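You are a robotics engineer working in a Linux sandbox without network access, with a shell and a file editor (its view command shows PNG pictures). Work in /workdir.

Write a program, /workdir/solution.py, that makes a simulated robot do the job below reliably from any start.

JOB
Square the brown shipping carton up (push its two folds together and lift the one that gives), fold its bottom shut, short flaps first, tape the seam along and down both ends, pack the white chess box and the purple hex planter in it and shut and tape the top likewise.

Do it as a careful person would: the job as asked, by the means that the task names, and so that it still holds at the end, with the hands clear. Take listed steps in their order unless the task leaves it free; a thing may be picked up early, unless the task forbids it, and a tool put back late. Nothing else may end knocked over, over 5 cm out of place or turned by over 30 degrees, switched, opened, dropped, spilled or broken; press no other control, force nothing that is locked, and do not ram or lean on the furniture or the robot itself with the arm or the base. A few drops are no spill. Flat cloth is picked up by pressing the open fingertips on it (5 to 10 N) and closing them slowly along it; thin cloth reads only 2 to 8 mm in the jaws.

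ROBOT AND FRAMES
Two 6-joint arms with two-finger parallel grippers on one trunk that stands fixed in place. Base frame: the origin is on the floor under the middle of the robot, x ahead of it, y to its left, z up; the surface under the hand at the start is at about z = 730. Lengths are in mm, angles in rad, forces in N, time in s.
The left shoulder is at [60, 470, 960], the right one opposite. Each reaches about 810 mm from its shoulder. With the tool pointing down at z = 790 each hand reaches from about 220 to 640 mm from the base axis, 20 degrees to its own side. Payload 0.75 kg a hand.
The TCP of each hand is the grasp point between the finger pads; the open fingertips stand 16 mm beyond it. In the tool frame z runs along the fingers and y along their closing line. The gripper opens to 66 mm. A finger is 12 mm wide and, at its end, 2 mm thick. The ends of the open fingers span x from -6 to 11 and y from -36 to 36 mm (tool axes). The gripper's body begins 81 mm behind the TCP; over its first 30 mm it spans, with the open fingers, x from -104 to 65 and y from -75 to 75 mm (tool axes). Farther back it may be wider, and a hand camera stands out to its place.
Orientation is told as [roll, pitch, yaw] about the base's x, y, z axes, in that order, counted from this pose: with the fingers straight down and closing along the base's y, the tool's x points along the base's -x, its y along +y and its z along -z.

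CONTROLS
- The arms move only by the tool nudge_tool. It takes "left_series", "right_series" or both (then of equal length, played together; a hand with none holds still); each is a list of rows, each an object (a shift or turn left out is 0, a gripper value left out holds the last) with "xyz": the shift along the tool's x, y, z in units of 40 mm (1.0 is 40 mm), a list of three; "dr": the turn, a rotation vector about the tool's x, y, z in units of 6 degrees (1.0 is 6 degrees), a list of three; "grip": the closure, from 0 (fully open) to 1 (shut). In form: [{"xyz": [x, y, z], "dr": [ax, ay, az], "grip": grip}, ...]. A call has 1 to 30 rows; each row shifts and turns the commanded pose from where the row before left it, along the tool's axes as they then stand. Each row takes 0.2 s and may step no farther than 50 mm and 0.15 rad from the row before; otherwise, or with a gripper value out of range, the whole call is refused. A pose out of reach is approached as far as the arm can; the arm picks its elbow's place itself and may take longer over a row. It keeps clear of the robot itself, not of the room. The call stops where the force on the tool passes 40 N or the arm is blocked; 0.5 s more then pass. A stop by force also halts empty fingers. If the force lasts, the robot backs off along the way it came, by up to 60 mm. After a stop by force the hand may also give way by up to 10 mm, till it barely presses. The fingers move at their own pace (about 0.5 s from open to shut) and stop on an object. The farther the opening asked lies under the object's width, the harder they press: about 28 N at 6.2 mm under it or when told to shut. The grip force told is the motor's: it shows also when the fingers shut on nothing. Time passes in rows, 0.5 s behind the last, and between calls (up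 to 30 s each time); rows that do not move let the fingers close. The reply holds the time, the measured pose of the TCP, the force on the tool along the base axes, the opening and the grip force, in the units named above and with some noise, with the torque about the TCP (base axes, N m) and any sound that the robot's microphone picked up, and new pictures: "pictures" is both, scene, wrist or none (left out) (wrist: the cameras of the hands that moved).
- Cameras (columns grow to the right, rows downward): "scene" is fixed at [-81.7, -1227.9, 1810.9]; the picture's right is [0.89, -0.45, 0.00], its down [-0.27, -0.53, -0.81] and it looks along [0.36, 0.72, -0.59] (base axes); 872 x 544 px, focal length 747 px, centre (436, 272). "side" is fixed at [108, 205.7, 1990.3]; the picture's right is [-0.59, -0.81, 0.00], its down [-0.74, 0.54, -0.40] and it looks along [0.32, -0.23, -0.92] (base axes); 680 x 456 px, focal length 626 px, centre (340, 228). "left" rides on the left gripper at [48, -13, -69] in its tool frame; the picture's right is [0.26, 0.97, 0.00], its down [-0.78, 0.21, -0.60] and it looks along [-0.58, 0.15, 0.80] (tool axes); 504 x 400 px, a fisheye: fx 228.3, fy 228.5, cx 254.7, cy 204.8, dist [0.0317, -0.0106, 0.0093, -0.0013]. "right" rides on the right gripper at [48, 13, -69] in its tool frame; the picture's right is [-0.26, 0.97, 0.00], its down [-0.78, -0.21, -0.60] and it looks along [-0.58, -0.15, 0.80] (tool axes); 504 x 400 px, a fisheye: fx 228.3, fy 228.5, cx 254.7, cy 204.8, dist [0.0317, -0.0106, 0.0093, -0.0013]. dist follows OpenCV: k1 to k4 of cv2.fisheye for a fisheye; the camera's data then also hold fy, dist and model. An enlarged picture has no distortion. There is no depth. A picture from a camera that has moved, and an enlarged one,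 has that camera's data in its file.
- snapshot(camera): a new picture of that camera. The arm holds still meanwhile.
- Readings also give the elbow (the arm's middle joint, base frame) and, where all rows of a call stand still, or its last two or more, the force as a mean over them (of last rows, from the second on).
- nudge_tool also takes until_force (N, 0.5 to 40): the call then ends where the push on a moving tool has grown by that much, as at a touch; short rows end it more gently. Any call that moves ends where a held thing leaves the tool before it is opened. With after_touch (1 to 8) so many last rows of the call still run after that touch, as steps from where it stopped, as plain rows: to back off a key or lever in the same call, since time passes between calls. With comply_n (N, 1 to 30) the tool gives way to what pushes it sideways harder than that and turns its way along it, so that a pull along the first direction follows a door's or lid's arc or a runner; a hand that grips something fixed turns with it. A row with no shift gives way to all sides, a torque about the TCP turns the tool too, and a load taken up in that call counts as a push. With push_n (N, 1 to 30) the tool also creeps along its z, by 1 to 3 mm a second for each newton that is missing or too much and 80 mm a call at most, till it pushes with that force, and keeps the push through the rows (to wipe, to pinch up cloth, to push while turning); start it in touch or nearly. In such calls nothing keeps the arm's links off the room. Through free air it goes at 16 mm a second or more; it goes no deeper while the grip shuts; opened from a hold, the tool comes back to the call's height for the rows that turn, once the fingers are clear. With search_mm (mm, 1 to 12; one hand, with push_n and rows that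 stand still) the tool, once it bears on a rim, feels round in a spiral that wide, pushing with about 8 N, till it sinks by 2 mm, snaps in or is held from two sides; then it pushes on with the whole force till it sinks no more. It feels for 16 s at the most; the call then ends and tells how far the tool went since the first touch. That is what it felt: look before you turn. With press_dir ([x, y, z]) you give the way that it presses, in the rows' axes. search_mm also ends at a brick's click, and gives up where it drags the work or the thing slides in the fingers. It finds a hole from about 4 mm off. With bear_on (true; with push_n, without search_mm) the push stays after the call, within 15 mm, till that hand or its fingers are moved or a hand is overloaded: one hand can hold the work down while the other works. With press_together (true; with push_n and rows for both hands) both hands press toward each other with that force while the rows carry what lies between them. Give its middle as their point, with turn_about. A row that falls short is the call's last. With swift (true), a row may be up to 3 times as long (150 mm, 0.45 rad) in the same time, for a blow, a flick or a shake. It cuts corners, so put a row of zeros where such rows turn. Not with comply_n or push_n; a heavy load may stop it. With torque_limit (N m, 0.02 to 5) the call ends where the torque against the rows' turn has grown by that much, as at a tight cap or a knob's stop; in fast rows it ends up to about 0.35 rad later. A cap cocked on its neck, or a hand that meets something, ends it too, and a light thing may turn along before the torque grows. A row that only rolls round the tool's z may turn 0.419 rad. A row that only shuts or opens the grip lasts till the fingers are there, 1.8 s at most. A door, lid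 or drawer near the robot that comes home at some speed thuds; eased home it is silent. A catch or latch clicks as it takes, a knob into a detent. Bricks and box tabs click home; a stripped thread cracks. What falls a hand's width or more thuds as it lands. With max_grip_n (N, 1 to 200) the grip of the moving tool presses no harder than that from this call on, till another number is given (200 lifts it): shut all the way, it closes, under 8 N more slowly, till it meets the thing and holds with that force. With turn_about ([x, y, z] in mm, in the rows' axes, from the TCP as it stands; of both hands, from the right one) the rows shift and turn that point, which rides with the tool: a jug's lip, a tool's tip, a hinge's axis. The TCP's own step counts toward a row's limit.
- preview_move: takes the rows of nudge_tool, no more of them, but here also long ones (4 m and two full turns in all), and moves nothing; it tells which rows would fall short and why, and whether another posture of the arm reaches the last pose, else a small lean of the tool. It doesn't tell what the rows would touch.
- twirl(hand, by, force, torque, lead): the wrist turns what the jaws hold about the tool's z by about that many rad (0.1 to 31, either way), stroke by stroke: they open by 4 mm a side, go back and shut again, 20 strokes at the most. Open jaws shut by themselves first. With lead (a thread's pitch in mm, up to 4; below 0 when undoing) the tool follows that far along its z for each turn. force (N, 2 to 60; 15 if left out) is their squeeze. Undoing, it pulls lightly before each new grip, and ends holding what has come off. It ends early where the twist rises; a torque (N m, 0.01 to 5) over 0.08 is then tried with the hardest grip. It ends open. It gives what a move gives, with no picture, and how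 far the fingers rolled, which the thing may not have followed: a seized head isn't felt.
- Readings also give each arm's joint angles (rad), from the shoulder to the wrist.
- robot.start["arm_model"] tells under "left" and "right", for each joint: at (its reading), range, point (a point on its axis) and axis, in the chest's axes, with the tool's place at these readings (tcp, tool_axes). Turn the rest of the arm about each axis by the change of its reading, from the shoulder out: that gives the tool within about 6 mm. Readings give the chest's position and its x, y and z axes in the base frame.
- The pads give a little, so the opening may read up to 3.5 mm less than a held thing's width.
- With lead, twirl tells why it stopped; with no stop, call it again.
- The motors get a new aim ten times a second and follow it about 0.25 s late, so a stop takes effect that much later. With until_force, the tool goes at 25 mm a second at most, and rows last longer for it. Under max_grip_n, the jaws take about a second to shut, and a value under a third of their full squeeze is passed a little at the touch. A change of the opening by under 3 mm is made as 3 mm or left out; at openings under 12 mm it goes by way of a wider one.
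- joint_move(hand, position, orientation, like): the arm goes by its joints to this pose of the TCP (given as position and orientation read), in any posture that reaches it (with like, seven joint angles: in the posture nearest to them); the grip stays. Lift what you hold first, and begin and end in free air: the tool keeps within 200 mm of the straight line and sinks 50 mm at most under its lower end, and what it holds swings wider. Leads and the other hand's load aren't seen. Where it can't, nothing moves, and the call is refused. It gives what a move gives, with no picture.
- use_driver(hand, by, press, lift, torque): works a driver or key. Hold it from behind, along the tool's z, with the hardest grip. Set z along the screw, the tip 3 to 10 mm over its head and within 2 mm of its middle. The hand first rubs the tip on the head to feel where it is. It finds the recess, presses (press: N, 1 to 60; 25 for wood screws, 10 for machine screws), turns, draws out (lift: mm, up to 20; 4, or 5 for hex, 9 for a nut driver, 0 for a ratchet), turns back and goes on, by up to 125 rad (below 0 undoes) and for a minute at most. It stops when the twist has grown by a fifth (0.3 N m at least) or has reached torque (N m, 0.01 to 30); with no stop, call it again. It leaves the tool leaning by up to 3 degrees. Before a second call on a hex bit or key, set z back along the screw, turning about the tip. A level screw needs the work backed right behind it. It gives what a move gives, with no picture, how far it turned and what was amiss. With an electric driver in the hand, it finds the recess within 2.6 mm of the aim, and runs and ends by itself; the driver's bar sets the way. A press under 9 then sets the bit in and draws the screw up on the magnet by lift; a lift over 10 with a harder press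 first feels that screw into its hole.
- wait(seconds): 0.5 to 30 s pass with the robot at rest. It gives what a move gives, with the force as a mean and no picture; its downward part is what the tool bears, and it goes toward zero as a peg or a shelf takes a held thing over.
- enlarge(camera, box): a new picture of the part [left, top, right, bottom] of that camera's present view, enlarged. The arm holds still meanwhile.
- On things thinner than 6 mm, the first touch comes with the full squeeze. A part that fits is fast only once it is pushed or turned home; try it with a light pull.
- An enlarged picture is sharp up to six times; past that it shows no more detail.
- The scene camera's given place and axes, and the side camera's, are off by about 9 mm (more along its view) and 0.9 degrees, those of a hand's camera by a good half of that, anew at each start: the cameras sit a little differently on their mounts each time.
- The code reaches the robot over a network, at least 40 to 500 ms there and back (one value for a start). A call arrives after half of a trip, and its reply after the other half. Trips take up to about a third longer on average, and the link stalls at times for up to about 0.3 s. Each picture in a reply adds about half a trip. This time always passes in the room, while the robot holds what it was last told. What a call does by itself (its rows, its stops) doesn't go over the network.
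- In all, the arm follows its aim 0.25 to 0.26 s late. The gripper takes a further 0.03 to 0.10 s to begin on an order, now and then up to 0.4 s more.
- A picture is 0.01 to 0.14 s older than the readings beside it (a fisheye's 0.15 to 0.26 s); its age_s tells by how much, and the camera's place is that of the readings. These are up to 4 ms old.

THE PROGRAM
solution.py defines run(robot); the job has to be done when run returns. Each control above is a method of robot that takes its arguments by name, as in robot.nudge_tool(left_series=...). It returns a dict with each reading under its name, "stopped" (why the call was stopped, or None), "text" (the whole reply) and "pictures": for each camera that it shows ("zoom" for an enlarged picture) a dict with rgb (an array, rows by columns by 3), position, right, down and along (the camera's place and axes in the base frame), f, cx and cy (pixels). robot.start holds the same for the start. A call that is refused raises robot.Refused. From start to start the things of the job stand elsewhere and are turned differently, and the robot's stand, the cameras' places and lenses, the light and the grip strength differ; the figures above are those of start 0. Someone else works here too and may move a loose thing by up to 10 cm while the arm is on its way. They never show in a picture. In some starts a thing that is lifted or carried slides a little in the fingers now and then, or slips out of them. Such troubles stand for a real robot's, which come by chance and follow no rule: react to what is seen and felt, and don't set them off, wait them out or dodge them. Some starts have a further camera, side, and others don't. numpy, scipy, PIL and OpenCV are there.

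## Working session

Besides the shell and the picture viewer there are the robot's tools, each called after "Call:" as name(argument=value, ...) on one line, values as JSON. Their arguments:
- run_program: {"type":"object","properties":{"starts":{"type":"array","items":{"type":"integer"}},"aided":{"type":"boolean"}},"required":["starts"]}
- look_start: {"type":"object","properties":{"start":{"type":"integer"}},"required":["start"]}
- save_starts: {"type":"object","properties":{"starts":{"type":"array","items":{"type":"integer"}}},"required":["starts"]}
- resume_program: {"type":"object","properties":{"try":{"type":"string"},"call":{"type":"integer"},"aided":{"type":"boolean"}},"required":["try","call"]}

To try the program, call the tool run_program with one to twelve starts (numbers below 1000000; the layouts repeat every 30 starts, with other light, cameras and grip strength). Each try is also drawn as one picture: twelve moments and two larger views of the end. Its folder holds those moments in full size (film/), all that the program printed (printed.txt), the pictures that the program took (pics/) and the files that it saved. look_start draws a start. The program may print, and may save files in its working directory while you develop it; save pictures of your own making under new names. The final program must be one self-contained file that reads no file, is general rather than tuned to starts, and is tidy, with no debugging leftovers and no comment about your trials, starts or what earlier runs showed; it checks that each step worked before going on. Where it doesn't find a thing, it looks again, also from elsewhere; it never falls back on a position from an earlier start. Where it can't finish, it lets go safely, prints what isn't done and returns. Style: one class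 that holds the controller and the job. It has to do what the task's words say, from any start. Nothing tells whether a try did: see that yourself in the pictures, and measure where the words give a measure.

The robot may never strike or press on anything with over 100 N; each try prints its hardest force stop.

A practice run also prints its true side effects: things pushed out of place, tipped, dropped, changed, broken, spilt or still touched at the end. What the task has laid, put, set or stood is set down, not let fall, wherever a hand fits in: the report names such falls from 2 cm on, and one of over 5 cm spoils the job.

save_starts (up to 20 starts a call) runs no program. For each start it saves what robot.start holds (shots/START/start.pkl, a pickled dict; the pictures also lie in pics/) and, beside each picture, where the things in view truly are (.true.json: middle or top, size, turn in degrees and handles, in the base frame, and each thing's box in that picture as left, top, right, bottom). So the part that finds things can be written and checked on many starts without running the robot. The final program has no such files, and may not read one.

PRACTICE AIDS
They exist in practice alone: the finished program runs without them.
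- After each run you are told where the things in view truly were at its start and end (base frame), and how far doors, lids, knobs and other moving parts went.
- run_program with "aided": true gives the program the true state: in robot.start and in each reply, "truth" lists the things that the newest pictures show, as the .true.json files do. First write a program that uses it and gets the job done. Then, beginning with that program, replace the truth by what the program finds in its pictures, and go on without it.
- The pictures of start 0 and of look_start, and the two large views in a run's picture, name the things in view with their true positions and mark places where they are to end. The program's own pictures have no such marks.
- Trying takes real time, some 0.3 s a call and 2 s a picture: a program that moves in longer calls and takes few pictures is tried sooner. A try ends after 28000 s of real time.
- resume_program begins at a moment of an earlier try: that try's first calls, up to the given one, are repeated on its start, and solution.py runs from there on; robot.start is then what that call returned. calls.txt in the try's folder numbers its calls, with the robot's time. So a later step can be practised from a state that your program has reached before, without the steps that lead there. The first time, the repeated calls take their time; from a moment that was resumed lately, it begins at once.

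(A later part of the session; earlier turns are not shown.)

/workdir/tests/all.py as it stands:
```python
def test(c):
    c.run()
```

```bash
cd /workdir && cat src/85_pack.py src/90_job.py src/99_tail.py dev/hook.py tests/all.py tools/build tools/sum tools/s
```

```text
    # ------------------------------------------------------------------ packing

    def packing_grips(self, name):
        """Grips at a thing's top that leave room for the hand, which has to lean to get between the flaps."""
        yaws, offset, height, tilt = (((0, 180), -38, 43, 5) if name == "chess box" else (range(0, 360, 60), 4, 42, 22))
        return [Way(turn(Z, yaw) @ vec(offset, 0, height), turn(Z, yaw) @ turn(Y, tilt) @ turn(Z, 180) @ DOWN) for yaw in yaws]

    def far_side(self):
        """The way from the carton's middle to the long wall that lies away from the left arm."""
        across = self.rim()[2]
        return across * np.sign(across @ (self.carton.p - self.SHOULDER["left"]))

    def dip(self, from_wall, height, along=0):
        """The left hand's pose over the carton's floor, with its camera side low, this far from the far wall."""
        far = self.far_side()
        return Way(self.carton.p * LEVEL + far * (self.WIDTH / 2 - from_wall) + self.rim()[1] * along + Z * (TABLE + height),
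                   frame(far * sin(22) - Z * cos(22), np.cross(Z, far)))

    def see_packed(self, name, guess):
        """Notes where a thing lies in the carton; tells whether the pictures show it there."""
        views = []
        for side in (Z, Z + 0.25 * self.rim()[1], Z - 0.25 * self.rim()[1]):
            views.append(self.peek("left", self.carton.p, side, 230))
            self.note_carton(self.fit_carton(views, self.carton).carton)
            cameras = [self.camera(view.hand, view.q) for view in views]

            def stage(x):
                parts = self.placed(name, guess.p + x[:3], turn(Z, x[3]) @ guess.R) + hiding(self.things["carton"])
                return [(camera, parts) for camera in cameras]

            found = self.fit(views, stage, np.zeros(4), vec(10, 10, 3, 8), (16, 12, 8, 5, 3))
            log("packed", found.share, found.count, found.x)
            if found.share > 0.55 and found.count > 10:
                self.places[name] = Way(guess.p + found.x[:3], turn(Z, found.x[3]) @ guess.R)
                return True
        return False

    def pack(self, name, floor):
        """Sets a thing down in the middle of the carton, where the short flaps will pass it."""
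        self.find(name, "left")
        camera_side = heading(-self.far_side())
        grips = [(abs(wrap(heading(self.places[name].R @ grip.R[:, 0]) - camera_side)), grip) for grip in self.packing_grips(name)]
        grip, lifted = self.take(name, "left", grips, lambda place: [(0, [Way(place.p + Z * 50, place.R)])])
        self.move(left=lifted, step=15)
        self.item(name, "lifted")
        self.travel("left", self.dip(60, 275), 25)
        view = self.look("left")
        self.note_carton(self.fit_carton([view], self.carton).carton)
        seen = self.see_held(name, "left", view, grip, (4, 1.5, 3, 3, 8, 4))
        log("held", self.last.share, self.last.count, self.last.x)
        grip = seen or grip
        R = self.dip(0, 0).R @ grip.R.T
        corners = np.vstack([part.p + part.body.corners @ part.R.T for part in self.placed(name, -R @ grip.p, R)])
        reach, along = corners @ self.far_side(), -corners.mean(0) @ self.rim()[1]
        from_wall, height = max(reach.max() + 2, 38), max(floor - TABLE - corners[:, 2].min() - 1, 74)
        self.move(left=self.dip(from_wall + 6, 262, along), step=15)
        self.settle("left", 1.5)
        self.item(name, "above")
        self.move(left=[self.dip(from_wall + 6, 185, along), self.dip(from_wall, 148, along)], step=12)
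        self.settle("left", 1.5)
        self.item(name, "in")
        self.move(left=self.dip(from_wall, height + 12, along), step=10)
        self.settle("left", 2.5, Z[None])
        self.item(name, "low")
        self.move(left=self.dip(from_wall, height, along), step=4)
        self.item(name, "down")
        p, hand = self.pose("left")
        self.emptied("left")
        self.grip("left", 0)
        self.item(name, "open")
        self.move(left=self.shifted("left", Z * 130), step=20)
        guess = Way((p - hand @ grip.R.T @ grip.p) * LEVEL + Z * floor, turn(Z, heading(hand @ grip.R[0])))
        self.item(name, "left")
        if not self.see_packed(name, guess):
            raise Unfinished(f"the {name} isn't where it was put")

    def pack_things(self):
        """Lays the chess box across the carton's floor and stands the planter on it."""
        for name, floor in (("chess box", TABLE + 4), ("planter", TABLE + 42)):
            for _ in range(4):
                with suppress(Slipped):
                    self.pack(name, floor)
                    break
            else:
                raise Unfinished(f"the {name} keeps slipping")
            self.mark(name)
        self.park("left")
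        self.see_standing()

    def place_carton(self):
        """Drags the carton by an upright flap to where the gun reaches all of its seam."""
        for _ in range(6):
            by, off = wrap(self.WORK_HEADING - heading(self.carton.R[:, 0]), 180), (self.WORK_PLACE - self.carton.p) * LEVEL
            if abs(by) < 4 and norm(off) < 14:
                return
            plans = []
            for (middle, out, length, half), side, tilt, turned in product(
                    self.hinges(self.carton), (1, -1), (-15, 0, 15), {by, wrap(by + 180) if abs(by) > 60 else by}):
                spot, R = middle + Z * (half + 24) - self.carton.p, turn(out, tilt) @ frame(-Z, side * out)
                drag = [Way(self.carton.p + off * share + turn(Z, turned * share) @ spot + Z * 3, turn(Z, turned * share) @ R)
                        for share in np.linspace(0, 1, 7)]
                plans.append((abs(tilt) + abs(turned) / 10 - length / 5,
                              [Way(drag[0].p + Z * 90, R, 0.3), Way(drag[0].p - Z * 3, R), *drag]))
            above, pinch, *drag = self.choose("right", plans)
            self.travel("right", above)
            self.settle("right")
            self.move(right=pinch, step=15)
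            self.grip("right", 1)
            self.probe("pinched")
            self.move(right=drag, step=10)
            self.probe("dragged")
            self.move(right=self.shifted("right", -Z * 3))
            self.grip("right", 0.3)
            self.move(right=self.shifted("right", Z * 90))
            self.note_carton(self.carton._replace(p=self.carton.p + off, R=drag[-1].R @ pinch.R.T @ self.carton.R))
            self.see_standing()
        raise Unfinished("the carton can't be brought to its place")

    # ------------------------------------------------------------------ the job

    def lay_out(self):
        self.clear_table()
        self.travel("left", Way(vec(400, 150, 920), DOWN))
        self.see_flat()
        self.arrange_flat()

    def withdraw(self):
        """Sets down what the hands still hold, and takes them away from the work."""
        for hand in ("right", "left"):
            with suppress(Unfinished, Slipped, self.robot.Refused):
                name = self.carried[hand]
                if name:
                    place = self.gun_home if name == "tape gun" else self.places[name]
                    way = self.holding(place, self.grasps[name])
                    self.travel(hand, Way(way.p + Z * 110, way.R), 25)
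                    self.move(**{hand: way}, step=8)
                self.let_go(hand)
            with suppress(Unfinished, Slipped, self.robot.Refused):
                self.park(hand)

    def run(self):
        steps = (("finding the things", self.take_stock), ("laying the flat out", self.lay_out),
                 ("squaring the carton", self.square), ("standing it up", self.stand_up),
                 ("shutting and taping its bottom", self.seal), ("turning it over", self.flip),
                 ("packing it", self.pack_things), ("turning it to the gun", self.place_carton),
                 ("shutting and taping its top", self.seal))
        for index, (name, step) in enumerate(steps):
            if index < self.first: continue
            try:
                step()
            except (Unfinished, Slipped, self.robot.Refused) as trouble:
                log(traceback.format_exc()[-500:], getattr(self, "lastfit", ""))
                print(f"Not done: {', '.join(name for name, _ in steps[index:])} ({trouble}).")
                return self.withdraw()
            self.mark(f"step{index}")
        for hand in HANDS:
            self.park(hand)
        print("The carton is packed, shut and taped.")

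def run(robot):
    CartonPacker(robot).run()

# ---- development only
import sys, os, json, pickle, time, copy, glob, traceback
sys.path.insert(0,'/workdir/dev')
import lib as L
from lib import I, log, A
np.set_printoptions(precision=2, suppress=True, linewidth=200)
def pack(o):
    if isinstance(o,tuple) and hasattr(o,'_fields'): return ('#'+type(o).__name__,[pack(x) for x in o])
    if isinstance(o,dict): return {k:pack(v) for k,v in o.items()}
    if isinstance(o,list): return [pack(x) for x in o]
    return copy.deepcopy(o)
def unpack(o):
    if isinstance(o,tuple) and len(o)==2 and isinstance(o[0],str) and o[0][0]=='#': return globals()[o[0][1:]](*map(unpack,o[1]))
    if isinstance(o,dict): return {k:unpack(v) for k,v in o.items()}
    if isinstance(o,list): return [unpack(x) for x in o]
    return o
class Dev(CartonPacker):
    SKIP=('last','robot','reading','truth','fresh','n','states','t0','tag')
    def __init__(s,robot):
        s.truth={}; s.fresh={}; s.n=0; s.states=[]; s.t0=time.time(); s.absorb(robot.start); s.tag=''
        CartonPacker.__init__(s,robot)
    def restore(s,run,tag=None):
        M=[m for f in glob.glob(f'/workdir/runs/{run}*/marks.pkl') for m in pickle.load(open(f,'rb')) if tag in (None,m[0])]
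        t,clock,q,d=min(M,key=lambda m:abs(m[1]-s.reading['clock'])+20*norm(m[2]-np.r_[s.angles('left'),s.angles('right')]))
        s.__dict__.update(unpack(d)); log('restored',t,round(clock-s.reading['clock'],1))
    def mark(s,tag):
        s.states.append((tag,s.reading['clock'],np.r_[s.angles('left'),s.angles('right')],pack({k:v for k,v in s.__dict__.items() if k not in s.SKIP})))
        pickle.dump(s.states,open('marks.pkl','wb')); log(f"[{s.n} t={s.reading['clock']:.1f}] ==== {tag} (real {time.time()-s.t0:.0f})")
    def absorb(s,r):
        if r.get('truth'):
            s.fresh={L.short(t['name']):t for t in r['truth']}; s.truth.update(s.fresh)
    def call(s,name,**k):
        s.n+=1; r=CartonPacker.call(s,name,**k); s.absorb(r)
        for l in r.get('text','').split('\n'):
            if (l.startswith('heard') and 'rip' not in l) or 'out of reach' in l or 'fell short' in l: log('   ',l[:150],f"t={s.reading['clock']:.1f}")
        if r.get('stopped'): log(f"    STOP t={s.reading['clock']:.1f}",r['stopped'][:110])
        if r.get('pictures'):
            with open('shots.txt','a') as f: print(json.dumps({'n':s.n,'clock':s.reading['clock'],'cams':list(r['pictures']),'pose':{h:[s.reading[h+k] for k in ('_position','_orientation','_width')] for h in HANDS},'q':{h:s.angles(h) for h in HANDS},'errors':s.errors,'truth':r.get('truth')},default=lambda a:np.asarray(a).tolist()),file=f)
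        return r
    def box(s): return L.true_box(s.fresh)[:4]
    def theta(s): return L.true_box(s.fresh)[4]
    folds=L.Ctl.angles
    def st(s,tag='',hands=HANDS):
        out=f"[{s.n} t={s.reading['clock']:.1f}] {tag}"
        for h in hands: out+=f" |{h[0]} p{I(s.pose(h)[0])} lag{I(s.lag(h))} w{s.width(h):.0f}"
        log(out)
    def bs(s,tag,hands=HANDS):
        c,u,v,w=s.box(); s.st(f"{tag} {s.folds()} c{I(c)} u{I(u*100)} v{I(v*100)}",hands)
    FULL={'chess box':'white chess box','planter':'purple hex planter','tape gun':'blue tape gun'}
    off=np.zeros(3); first=0
    def locate(s,name,views,near=None):
        ok=CartonPacker.locate(s,name,views,near); t=s.truth.get(s.FULL[name]); out=f'  locate {name[:5]} {ok}'
        if ok and t:
            P=s.places[name]; p=vec(t['centre'])+(turn(Z,t['yaw'])@vec(35.5,8.5,0) if name=='tape gun' else 0)
            out+=f" at{I(P.p[:2])} err{I((P.p-p-s.off)[:2])} {wrap(heading(P.R[:,0])-t['yaw']+30*(name=='planter'),60 if name=='planter' else 180):.0f}"
        log(out); return ok
    def fit_carton(s,views,guess,*a,**k):
        f=CartonPacker.fit_carton(s,views,guess,*a,**k); K=f.carton; out=f"  carton {f.share:.2f}/{f.count} at{I(K.p)} az{heading(K.R[:,0]):.0f} w{K.angle:.0f} {I(K.flaps[0])}{I(K.flaps[1])}"
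        if s.fresh:
            p,u,v,w=s.box(); out+=f" err{I(K.p-p-s.off)} {wrap(heading(K.R[:,0])-heading(u)):.1f} true {s.folds()}"+(f" tilt{np.degrees(np.arccos(np.abs(vec(u[2],v[2],w[2])).max())):.0f}" if np.abs(vec(u[2],v[2],w[2])).max()<.999 else '')
        s.fits=getattr(s,'fits',0)+1; s.lastfit=out; return f
    def note_carton(s,K):
        CartonPacker.note_carton(s,K)
        if getattr(s,'fits',0): log(s.lastfit+(f' ({s.fits} fits)' if s.fits>1 else '')); s.fits=0
    def probe(s,tag,hand='right'):
        s.call('snapshot',camera='scene'); s.bs(tag)
    def take_stock(s):
        CartonPacker.take_stock(s); s.off=(s.carton.p-L.true_box(s.truth)[0])*LEVEL; log('offset',s.off)
START=int(__import__('re').findall(r'start(\d+)',os.getcwd()+' start0')[0])
def run(robot):
    s=Dev(robot)
    try: test(s)
    except Exception: log(''.join(l for l in traceback.format_exc().splitlines(1) if '~~' not in l and '^^' not in l)[-330:],getattr(s,'lastfit',''))
    log(f"[{s.n} t={s.reading['clock']:.1f}] end (real {time.time()-s.t0:.0f})")
from scipy.optimize import least_squares
def gun_true(s):
    g=s.truth['blue tape gun']; G0=s.pose('right')[1]@s.gun.R.T; d=A(g['handles'][0])-A(g['centre'])
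    def f(w):
        G=spin(w)@G0
        return np.r_[G@A(-93.3,-18.4,0)-d,(np.degrees(np.arccos(G[2,2]))-g['tilt'])*1.5,w*3]
    G=spin(least_squares(f,np.zeros(3)).x)@G0
    return A(g['centre'])+s.off+G@(A(35.5,8.5,-29)+s.ROLLER),G
def roller(s,tag=''):
    r,G=gun_true(s); p,u,v,w=L.true_box(s.truth)[:4]; _,e,n=s.rim(); e=unit(u*LEVEL)*np.sign(u@e); n=np.cross(e,Z); F=np.array([e,n,Z]); top=p+s.off+Z*54.3
    rips=s.rips()
    log(f"{tag} rol{I(F@(r-top))} err{I(F@(s.tip('right')-r))} lag{I(F@s.lag('right'))} tr{I(F@s.trim['right'])}{' F%.1f'%(e@s.felt('right')) if abs(e@(r-top))>112 else ''} g{np.degrees(np.arctan2(-G[:,0]@e,-G[2,0])):.0f} ax{G[2,2]*57:.0f} c{I(F[:2]@(top-s.rim()[0]))} {s.folds()[4:].split(' T')[0] if s.upper_end()==0 else s.folds()[s.folds().find('T'):]} t{np.degrees(np.arcsin(s.gun.R[0,2])):.0f} R{rips}{'' if 'blue tape gun' in s.fresh else '?'}")
Dev.roller=roller
def see_gun(s,free=True):
    CartonPacker.see_gun(s,free); f=s.last
    if not free and f.share>.55: return f
    r,G=gun_true(s); e=np.degrees(twist((s.pose('right')[1]@s.gun.R.T).T@G))
    log(f"  gun {f.share:.2f}/{f.count} p{I(s.gun.p)} tilt{np.degrees(np.arcsin(s.gun.R[0,2])):.0f} err{I((s.tip('right')-r)@G)} rot{I(e)} lag{I(s.lag('right'))}"); return f
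Dev.see_gun=see_gun

def give(s,h='right'): return (1000*(s.joints(h,*s.aim[h])-s.angles(h)-s.sag(h,s.true_angles(h)))).round(0)
< truncated lines 259-290 >
...re.search(r'\] folded (\d)',l): out.append('f'+m[1])
        elif m:=re.search(r'STOP t=(\d+).*?\): (.{22})',l): out.append(f'STOP{m[1]}({m[2]})')
        elif 'STOP' in l or 'SLIP' in l or 'reach' in l or 'fell short' in l: out.append(l.strip()[:70])
        elif 'heard' in l and 'snap' not in l: out.append(l.strip()[7:50])
        elif 'snap' in l: out.append('snap')
        elif 'locate' in l and 'False' in l: out.append('no-'+l.split()[1])
        elif ' tape [' in l: out.append('tape%.1f'%min(map(float,re.findall(r'-?\d+\.?\d*',l))))
        elif re.search(r'Error|Refused',l): out.append('!!'+l[:140])
        elif m:=re.search(r't=(\d+).*\] end',l): out.append('end'+m[1])
    print(d.split('start')[-1]+':',' '.join(out))
    p=d+'/printed.txt'
    if os.path.exists(p): print('    ',open(p).read().strip()[-200:].replace('\n',' | '))
#!/bin/bash
# one start's log, without routine lines: s RUN START [from-regex] [n]
cd /workdir; tools/lg ${1}_start$2/ 2>&1 | awk -v m="${3:-.}" '$0~m{on=1} on' | sed 's/ u([-0-9,]*) v([-0-9,]*)//; s/ B\[[-0?]* [-0?]* [-0?]* [-0?]*\]//; s/ T\[[-0-2?]* [-0-2?]* [-0-2?]* [-0-2?]*\]//; s/([-0-2]*,[-0-2]*,[-0-2]*,[-0-2]*)//g; s/ ax-*[0-9]*//' | cut -c1-170 | head -${4:-1000}
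```

```bash
cd /workdir && tools/sum 087 | cut -c1-900; tail -45 dev/hook.py; cat tests/all.py tools/build
```

```text
0: <0@47> <1@87> L14.2 !!RuntimeError: the carton isn't as expected end218
     Not done: squaring the carton, standing it up, shutting and taping its bottom, turning it over, packing it, turning it to the gun, shutting and taping its top (the carton isn't as expected).
1: <0@47> <1@95> L12.4 <2@131> <3@147> f0 f1 f2 f3 fo@197 heldB[97 101 89 91] tape-0.0 fo@236 heldB[97 105 89 91] tape-0.0 fo@274 heldB[97 97 89 91] tape-0.0 fo@312 heldB[97 96 89 91] gu@345 R3/4 R12/16 snap R3/5 tape1.0 <4@488> <5@522> !!RuntimeError: the chess box isn't where it was put end1054
     Not done: packing it, turning it to the gun, shutting and taping its top (the chess box isn't where it was put).
3: <0@47> no-chess no-chess no-chess no-chess no-chess <1@122> L0.3 L-0.3 L0.4 L14.5 <2@189> <3@205> f0 f1 f2 f3 fo@259 heldB[95 98 89 91] gu@291 R3/4 R12/25 snap R3/4 tape0.9 <4@463> <5@496> ch@529 pl@558 <6@565> <7@583> f0 f1 f3 f2 fo@636 heldT[100 96 91 90] gu@670 R3/4 R12/24 snap R3/4 tape1.0 <8@831> end1523
     The carton is packed, shut and taped.
5: <0@47> <1@98> STOP187(the force on the tool ) L12.1 <2@142> <3@158> f0 f1 f2 f3 fo@213 heldB[92 94 89 90] gu@246 R3/4 R12/14 snap R3/5 tape0.9 <4@385> <5@416> ch@457 pl@493 <6@500> <7@515> f0 f1 f3 f2 fo@564 heldT[91 90 90 90] gu@599 R3/7 R0/6 R0/6 R0/6 snap R0/6 tape-0.1 fo@785 heldT[91 91 90 90] gu@820 R3/5 R12/14 snap R3/4 tape0.7 <8@960> end1321
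     The carton is packed, shut and taped.
7: <0@47> <1@112> L0.3 STOP270(the force on the tool ) STOP282(the force on the tool ) L12.5 !!RuntimeError: the carton isn't as expected end374
     Not done: squaring the carton, standing it up, shutting and taping its bottom, turning it over, packing it, turning it to the gun, shutting and taping its top (the carton isn't as expected).
9: <0@47> <1@111> L12.0 <2@140> <3@158> f0 f1 f2 f3 fo@209 heldB[93 91 89 90] tape-0.0 fo@250 heldB[92 90 89 90] tape-0.0 fo@288 heldB[92 90 89 90] tape-0.1 fo@327 heldB[92 94 89 90] tape-0.2 !!RuntimeError: the tape doesn't hold the flaps shut end673
     Not done: shutting and taping its bottom, turning it over, packing it, turning it to the gun, shutting and taping its top (the tape doesn't hold the flaps shut).
11: <0@47> <1@94> L11.0 <2@123> <3@139> f0 f1 f2 f3 fo@188 heldB[93 96 89 91] tape-1.0 fo@229 heldB[93 101 89 91] gu@265 raise Unfinished(f"the {hand} hand can't reach {way.p.round()}") RuntimeError: the right hand can't reach [ 572. -412. 1009.] left hand out of reach, approached as far as the arm can: row 1 (row 1 end492
     Not done: shutting and taping its bottom, turning it over, packing it, turning it to the gun, shutting and taping its top (the right hand can't reach [ 572. -412. 1009.]).
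13: <0@47> <1@92> L-0.5 L-0.8 L12.6 <2@157> <3@173> f0 f1 f2 f2 !!RuntimeError: the right hand has no posture for the next move end450
     Not done: shutting and taping its bottom, turning it over, packing it, turning it to the gun, shutting and taping its top (the right hand has no posture for the next move).
19: <0@47> <1@115> L12.0 <2@144> <3@163> f0 f1 f2 f3 fo@211 heldB[93 92 90 90] gu@244 R3/4 R12/14 snap R3/4 tape1.0 <4@378> <5@409> ch@440 pl@475 <6@482> <7@500> f0 f1 f3 f2 fo@550 heldT[92 91 90 90] gu@585 R3/5 R12/14 snap R4/5 tape0.9 <8@728> end1098
     The carton is packed, shut and taped.
22: <0@47> <1@97> L-25.8 L-0.4 L12.1 <2@162> <3@181> f0 f1 f2 f3 fo@239 heldB[92 96 89 90] gu@273 R3/4 R12/13 snap R3/5 tape1.0 <4@405> <5@441> ch@480 pl@517 <6@524> <7@541> f0 f1 f3 f2 fo@594 heldT[98 96 91 90] gu@629 R3/5 raise Unfinished(f"the {hand} hand can't reach {way.p.round()}") RuntimeError: the right hand can't reach [ 397. -146. 1035.] snap end1192
     Not done: shutting and taping its top (the right hand can't reach [ 397. -146. 1035.]).
            p,u,v,w=s.box(); out+=f" err{I(K.p-p-s.off)} {wrap(heading(K.R[:,0])-heading(u)):.1f} true {s.folds()}"+(f" tilt{np.degrees(np.arccos(np.abs(vec(u[2],v[2],w[2])).max())):.0f}" if np.abs(vec(u[2],v[2],w[2])).max()<.999 else '')
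        s.fits=getattr(s,'fits',0)+1; s.lastfit=out; return f
    def note_carton(s,K):
        CartonPacker.note_carton(s,K)
        if getattr(s,'fits',0): log(s.lastfit+(f' ({s.fits} fits)' if s.fits>1 else '')); s.fits=0
    def probe(s,tag,hand='right'):
        s.call('snapshot',camera='scene'); s.bs(tag)
    def take_stock(s):
        CartonPacker.take_stock(s); s.off=(s.carton.p-L.true_box(s.truth)[0])*LEVEL; log('offset',s.off)
START=int(__import__('re').findall(r'start(\d+)',os.getcwd()+' start0')[0])
def run(robot):
    s=Dev(robot)
    try: test(s)
    except Exception: log(''.join(l for l in traceback.format_exc().splitlines(1) if '~~' not in l and '^^' not in l)[-330:],getattr(s,'lastfit',''))
    log(f"[{s.n} t={s.reading['clock']:.1f}] end (real {time.time()-s.t0:.0f})")
from scipy.optimize import least_squares
def gun_true(s):
    g=s.truth['blue tape gun']; G0=s.pose('right')[1]@s.gun.R.T; d=A(g['handles'][0])-A(g['centre'])
    def f(w):
        G=spin(w)@G0
        return np.r_[G@A(-93.3,-18.4,0)-d,(np.degrees(np.arccos(G[2,2]))-g['tilt'])*1.5,w*3]
    G=spin(least_squares(f,np.zeros(3)).x)@G0
    return A(g['centre'])+s.off+G@(A(35.5,8.5,-29)+s.ROLLER),G
def roller(s,tag=''):
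    r,G=gun_true(s); p,u,v,w=L.true_box(s.truth)[:4]; _,e,n=s.rim(); e=unit(u*LEVEL)*np.sign(u@e); n=np.cross(e,Z); F=np.array([e,n,Z]); top=p+s.off+Z*54.3
    rips=s.rips()
    log(f"{tag} rol{I(F@(r-top))} err{I(F@(s.tip('right')-r))} lag{I(F@s.lag('right'))} tr{I(F@s.trim['right'])}{' F%.1f'%(e@s.felt('right')) if abs(e@(r-top))>112 else ''} g{np.degrees(np.arctan2(-G[:,0]@e,-G[2,0])):.0f} ax{G[2,2]*57:.0f} c{I(F[:2]@(top-s.rim()[0]))} {s.folds()[4:].split(' T')[0] if s.upper_end()==0 else s.folds()[s.folds().find('T'):]} t{np.degrees(np.arcsin(s.gun.R[0,2])):.0f} R{rips}{'' if 'blue tape gun' in s.fresh else '?'}")
Dev.roller=roller
def see_gun(s,free=True):
    CartonPacker.see_gun(s,free); f=s.last
    if not free and f.share>.55: return f
    r,G=gun_true(s); e=np.degrees(twist((s.pose('right')[1]@s.gun.R.T).T@G))
    log(f"  gun {f.share:.2f}/{f.count} p{I(s.gun.p)} tilt{np.degrees(np.arcsin(s.gun.R[0,2])):.0f} err{I((s.tip('right')-r)@G)} rot{I(e)} lag{I(s.lag('right'))}"); return f
Dev.see_gun=see_gun

def give(s,h='right'): return (1000*(s.joints(h,*s.aim[h])-s.angles(h)-s.sag(h,s.true_angles(h)))).round(0)
def zoom(s,cam,p,size):
    P=s.call('snapshot',camera=cam)['pictures'][cam]; d=np.array([P[k] for k in ('right','down','along')])@(vec(p)-P['position']); u=vec(P['cx'],P['cy'])+P['f']*d[:2]/d[2]; r=P['f']*size/d[2]
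    s.call('enlarge',camera=cam,box=[int(a) for a in (u[0]-r,u[1]-r*.75,u[0]+r,u[1]+r*.75)])
Dev.zoom=zoom

def item(s,name,tag=''):
    s.call('snapshot',camera='scene'); t=s.truth[s.FULL[name]]; p,u,v,w=L.true_box(s.truth)[:4]; _,e,n=s.rim(); e=unit(u*LEVEL)*np.sign(u@e); n=np.cross(e,Z); F=np.array([e,n,Z]); o=p*LEVEL+Z*730
    log(f"[{s.n} t={s.reading['clock']:.1f}] {tag} {name[:5]}{I(F@(A(t['centre'])-o))} yaw{wrap(t['yaw']-heading(e),180):.0f} tilt{t.get('tilt',0):.0f}{'' if s.FULL[name] in s.fresh else '?'} tcp{I(F@(s.pose('left')[0]-o-s.off))} lag{I(F@s.lag('left'))} w{s.width('left'):.0f} c{I(F[:2]@(p+s.off-s.carton.p))} {s.folds()}")
Dev.item=item
def test(c):
    c.run()
#!/bin/bash
# build [test.py]: the final program, or with the development hook and a test
cd /workdir
if [ -n "$1" ]; then cat $(ls src/*.py | grep -v 99_) dev/hook.py "$1" > solution.py
else cat src/*.py | grep -vE '^\s*(self\.(probe|mark|roller|item)\(|log\(|self\.last = |if index < self\.first)' > solution.py; fi
python3 -c "import ast;ast.parse(open('solution.py').read())" && wc -l solution.py
```

```bash
cd /workdir && for s in 0 7 3 5 19 1; do echo "== $s"; tools/s 087 $s "step1" 14; done
```

```text
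== 0
[86 140.6] ==== step1 (real 193)
[96 154.2] pushed -4.0 z8.3 w2 c(420,-143,736) |l p(432,41,744) lag(-2,-3,0) w0 |r p(415,-296,766) lag(-3,4,-4) w66
[98 158.1] lifted 14.2 w33 c(421,-130,772) |l p(433,41,744) lag(-3,-3,-1) w0 |r p(417,-273,838) lag(-4,-4,-8) w66
[102 165.1] pressed w88 c(424,-77,805) |l p(433,41,744) lag(-3,-3,0) w0 |r p(422,-157,892) lag(-2,4,-2) w66
[104 167.9] left off w87 c(424,-77,804) |l p(438,209,871) lag(0,-1,2) w0 |r p(421,-156,893) lag(-2,4,-3) w66
[106 171.8] over w135 c(425,-27,783) |l p(437,209,871) lag(2,-1,2) w0 |r p(427,-54,852) lag(-3,3,-2) w66
[109 180.3] released w110 c(419,-120,828) |l p(436,209,872) lag(2,-1,1) w0 |r p(421,-136,943) lag(-1,-2,-2) w66
ecent call last):
  File "solution.py", line 1754, in run
    step()
    ~~~~^^
  File "solution.py", line 1206, in square
    self.see_carton("right", [vec(-1, -0.2, 0.8), vec(-0.2, -0.6, 1)], angles=(self.carton.angle, 60, 30), angle=15)
    ~~~~~~~~~~~~~~~^^^^^^^^^^^^^^^^^^^^^^^^^^^^^^^^^^^^^^^^^^^^^^^^^^^^^^^^^^^^^^^^^^^^^^^^^^^^^^^^^^^^^^^^^^^^^^^^^
== 7
[111 248.0] ==== step1 (real 201)
[121 264.2] pushed -4.0 z7.4 w2 c(421,-149,736) |l p(431,36,743) lag(-4,-3,0) w0 |r p(424,-301,765) lag(-4,2,-3) w66
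[123 269.1] lifted 0.3 w2 c(425,-142,771) |l p(435,38,743) lag(-8,-5,0) w0 |r p(430,-290,835) lag(-9,9,-4) w66
    STOP t=270.9 stopped in row 1 (left hand): the force on the tool passed its limit at 40 N (the readings are from after the
    STOP t=282.9 stopped in row 8 (left hand): the force on the tool passed its limit at 40 N (the readings are from after the
[135 287.3] pushed -4.0 z8.2 w2 c(433,-138,736) |l p(442,47,744) lag(1,0,0) w0 |r p(426,-291,766) lag(0,0,0) w66
[137 292.4] lifted 12.5 w31 c(433,-126,770) |l p(443,50,744) lag(-16,-17,0) w0 |r p(422,-267,833) lag(-1,-4,-2) w66
[141 301.1] pressed w86 c(435,-72,804) |l p(442,50,743) lag(-15,-17,0) w0 |r p(425,-151,892) lag(-2,6,-2) w66
[143 305.0] left off w86 c(433,-72,803) |l p(430,204,873) lag(0,0,1) w0 |r p(425,-152,892) lag(-3,7,-2) w66
[145 309.9] over w135 c(431,-21,783) |l p(428,204,873) lag(2,-1,0) w0 |r p(423,-45,852) lag(1,2,-2) w66
[148 319.9] released w111 c(428,-115,827) |l p(427,204,873) lag(3,-1,0) w0 |r p(421,-129,939) lag(2,-1,1) w66
ecent call last):
  File "solution.py", line 1754, in run
    step()
== 3
[121 266.3] ==== step1 (real 276)
[131 283.7] pushed -4.0 z6.4 w2 c(422,-147,736) |l p(436,40,742) lag(-4,-5,1) w0 |r p(417,-296,764) lag(-2,3,-2) w66
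[137 291.6] pushed -2.6 z5.1 w2 c(422,-146,736) |l p(439,41,742) lag(-7,-6,1) w0 |r p(424,-295,763) lag(-9,2,1) w66
[141 297.2] pushed -0.2 z10.0 w2 c(427,-146,736) |l p(440,41,743) lag(-8,-6,1) w0 |r p(419,-294,768) lag(-4,2,-2) w66
[143 302.1] lifted 0.3 w2 c(429,-140,770) |l p(440,43,743) lag(-8,-7,1) w0 |r p(423,-284,836) lag(-7,8,-2) w66
[147 309.3] pushed -1.2 z8.6 w2 c(425,-146,736) |l p(438,40,742) lag(-6,-5,1) w0 |r p(419,-295,766) lag(-4,1,-2) w66
[151 315.2] pushed -2.1 z6.1 w2 c(427,-146,736) |l p(440,41,742) lag(-8,-6,1) w0 |r p(417,-295,764) lag(-2,2,0) w66
[153 320.2] lifted -0.3 w2 c(429,-140,771) |l p(441,43,742) lag(-9,-7,1) w0 |r p(422,-285,833) lag(-6,9,-1) w66
[160 330.7] pushed -2.1 z10.5 w2 c(425,-148,736) |l p(439,39,742) lag(-6,-4,1) w0 |r p(423,-297,768) lag(-8,0,-5) w66
[162 335.6] lifted 0.4 w2 c(428,-141,771) |l p(440,42,743) lag(-8,-6,1) w0 |r p(427,-285,838) lag(-12,7,-5) w66
[169 346.2] pushed -2.1 z9.0 w2 B[-0 ? 1 0] c(424,-148,737) |l p(438,39,742) lag(-6,-4,1) w0 |r p(418,-297,767) lag(-3,0,-3) w66
[171 350.9] lifted 14.5 w34 B[-0 0 1 0] c(426,-134,773) |l p(439,41,742) lag(-7,-5,2) w0 |r p(419,-271,841) lag(-4,-7,-8) w66
[175 359.4] pressed w85 B[-0 0 1 0] c(428,-85,804) |l p(439,40,742) lag(-7,-5,1) w0 |r p(423,-161,891) lag(-1,8,-1) w66
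[177 363.2] left off w84 B[-0 0 1 0] c(428,-85,804) |l p(441,204,872) lag(0,1,1) w0 |r p(424,-162,890) lag(-2,9,0) w66
== 5
[97 168.2] ==== step1 (real 120)
[107 181.8] pushed -4.0 z10.0 w2 c(423,-141,736) |l p(437,40,743) lag(-3,-4,0) w0 |r p(420,-296,768) lag(-6,2,-6) w66
    STOP t=187.3 stopped in row 5 (right hand): the force on the tool passed its limit at 40 N (the readings are from after the
[116 190.4] pushed -5.0 z1.5 w2 c(421,-142,736) |l p(437,38,744) lag(-1,0,0) w0 |r p(415,-327,759) lag(0,0,0) w66
[122 195.8] pushed -0.2 z10.4 w2 c(421,-140,736) |l p(437,40,743) lag(-4,-4,0) w0 |r p(422,-296,768) lag(-7,2,-2) w66
[124 199.7] lifted 12.1 w32 c(421,-125,772) |l p(437,44,743) lag(-3,-8,0) w0 |r p(422,-271,838) lag(-6,-7,-5) w66
[128 206.6] pressed w87 c(425,-71,805) |l p(438,46,743) lag(-4,-10,1) w0 |r p(430,-155,892) lag(-7,5,-2) w66
[130 209.4] left off w86 c(424,-71,804) |l p(442,205,871) lag(0,0,3) w0 |r p(430,-155,892) lag(-8,5,-2) w66
[132 213.3] over w135 c(422,-23,783) |l p(442,206,871) lag(1,0,2) w0 |r p(433,-52,852) lag(-5,4,-1) w66
[135 221.8] released w90 c(417,-74,804) |l p(441,206,872) lag(1,0,1) w0 |r p(429,-136,939) lag(-6,0,2) w66
  carton 0.87/287 at(418,-80,803) az-92 w90  err(4,1,0) -0.8 true w90
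[141 229.2] ==== step2 (real 178)
[146 235.9] pinched w90 B[0 0 0 -2] T[0 0 4 0] c(416,-73,810) |l p(441,207,872) lag(1,-2,1) w0 |r p(371,-77,890) lag(-1,-1,-4) w4
[148 242.4] raised w88 B[0 0 0 -1] c(348,-119,867) |l p(441,207,873) lag(2,-2,1) w0 |r p(397,-71,922) lag(1,-1,5) w3
== 19
[114 196.5] ==== step1 (real 238)
[124 209.1] pushed -4.0 z8.4 w2 c(430,-149,737) |l p(415,35,742) lag(-6,-6,1) w0 |r p(433,-301,766) lag(-4,-1,-5) w66
[126 213.1] lifted 12.0 w33 c(431,-137,772) |l p(415,35,743) lag(-6,-7,1) w0 |r p(434,-278,838) lag(-6,-5,-7) w66
[130 220.1] pressed w86 c(427,-87,805) |l p(416,35,743) lag(-7,-6,1) w0 |r p(424,-166,891) lag(-5,7,-1) w66
[132 223.0] left off w86 c(427,-87,804) |l p(399,198,873) lag(-1,0,0) w0 |r p(425,-167,891) lag(-5,8,-1) w66
[134 227.0] over w135 c(423,-35,783) |l p(398,199,873) lag(0,0,0) w0 |r p(418,-60,852) lag(-5,2,-2) w66
[137 235.6] released w89 c(423,-77,804) |l p(397,200,873) lag(2,-1,1) w0 |r p(423,-144,942) lag(-4,0,-1) w66
  carton 0.88/315 at(418,-79,804) az-87 w89  err(2,0,0) 0.2 true w89
[143 243.8] ==== step2 (real 279)
[151 253.4] pinched w89 B[0 -0 0 -1] T[0 -0 5 0] c(421,-76,813) |l p(397,200,874) lag(1,-2,0) w0 |r p(373,-77,892) lag(-4,-4,-6) w3
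[153 260.0] raised w88 B[0 -0 0 -1] c(360,-121,875) |l p(397,200,874) lag(1,-2,-1) w0 |r p(400,-68,926) lag(-1,-4,1) w2
  carton 0.80/451 at(352,-123,853) az-41 w87  err(0,-1,1) 0.5 true w88 B[0 -0 0 -1]
[162 271.4] ==== step3 (real 298)
[166 282.9] folded 0 w87 B[172 -0 -1 -1] c(371,-126,856) |l p(398,201,875) lag(1,-2,-2) w0 |r p(285,-56,898) lag(-6,1,-5) w5
== 1
[94 185.6] ==== step1 (real 228)
[101 199.0] pushed -4.0 z3.0 w2 c(423,-152,736) |l p(414,34,743) lag(-3,-4,0) w0 |r p(432,-301,761) lag(-4,0,1) w66
[107 206.4] pushed -0.1 z11.1 w2 c(421,-151,736) |l p(416,34,744) lag(-5,-4,-1) w0 |r p(440,-301,769) lag(-12,0,-3) w66
[111 211.6] pushed -1.9 z10.5 w2 c(427,-151,737) |l p(417,34,744) lag(-6,-4,-1) w0 |r p(433,-300,768) lag(-5,1,-4) w66
[113 216.2] lifted 12.4 w32 c(426,-140,771) |l p(417,34,744) lag(-6,-4,-1) w0 |r p(430,-279,837) lag(-3,-5,-5) w66
[117 224.3] pressed w86 c(422,-89,805) |l p(416,34,743) lag(-6,-5,0) w0 |r p(423,-167,891) lag(-2,7,-1) w66
[119 227.9] left off w85 c(422,-88,804) |l p(401,199,874) lag(1,0,-1) w0 |r p(422,-168,891) lag(-2,7,-1) w66
[121 232.5] over w135 c(418,-38,783) |l p(399,200,873) lag(2,-1,0) w0 |r p(415,-60,852) lag(-1,1,-1) w66
[124 241.9] released w90 c(421,-81,804) |l p(399,200,874) lag(3,-1,0) w0 |r p(421,-146,941) lag(-2,0,-1) w66
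  carton 0.91/318 at(421,-80,802) az-87 w90  err(1,1,-1) -0.1 true w90
[130 251.3] ==== step2 (real 289)
[135 259.4] pinched w90 B[0 0 0 -2] T[0 0 4 0] c(418,-80,810) |l p(399,201,875) lag(2,-2,-1) w0 |r p(374,-81,889) lag(-1,-1,-4) w4
[137 266.7] raised w88 B[0 0 0 -1] c(350,-126,869) |l p(399,201,875) lag(2,-2,-2) w0 |r p(398,-72,921) lag(0,1,6) w3
  carton 0.77/394 at(350,-125,851) az-41 w88  err(-1,0,0) 0.7 true w88 B[0 0 0 -1]
```

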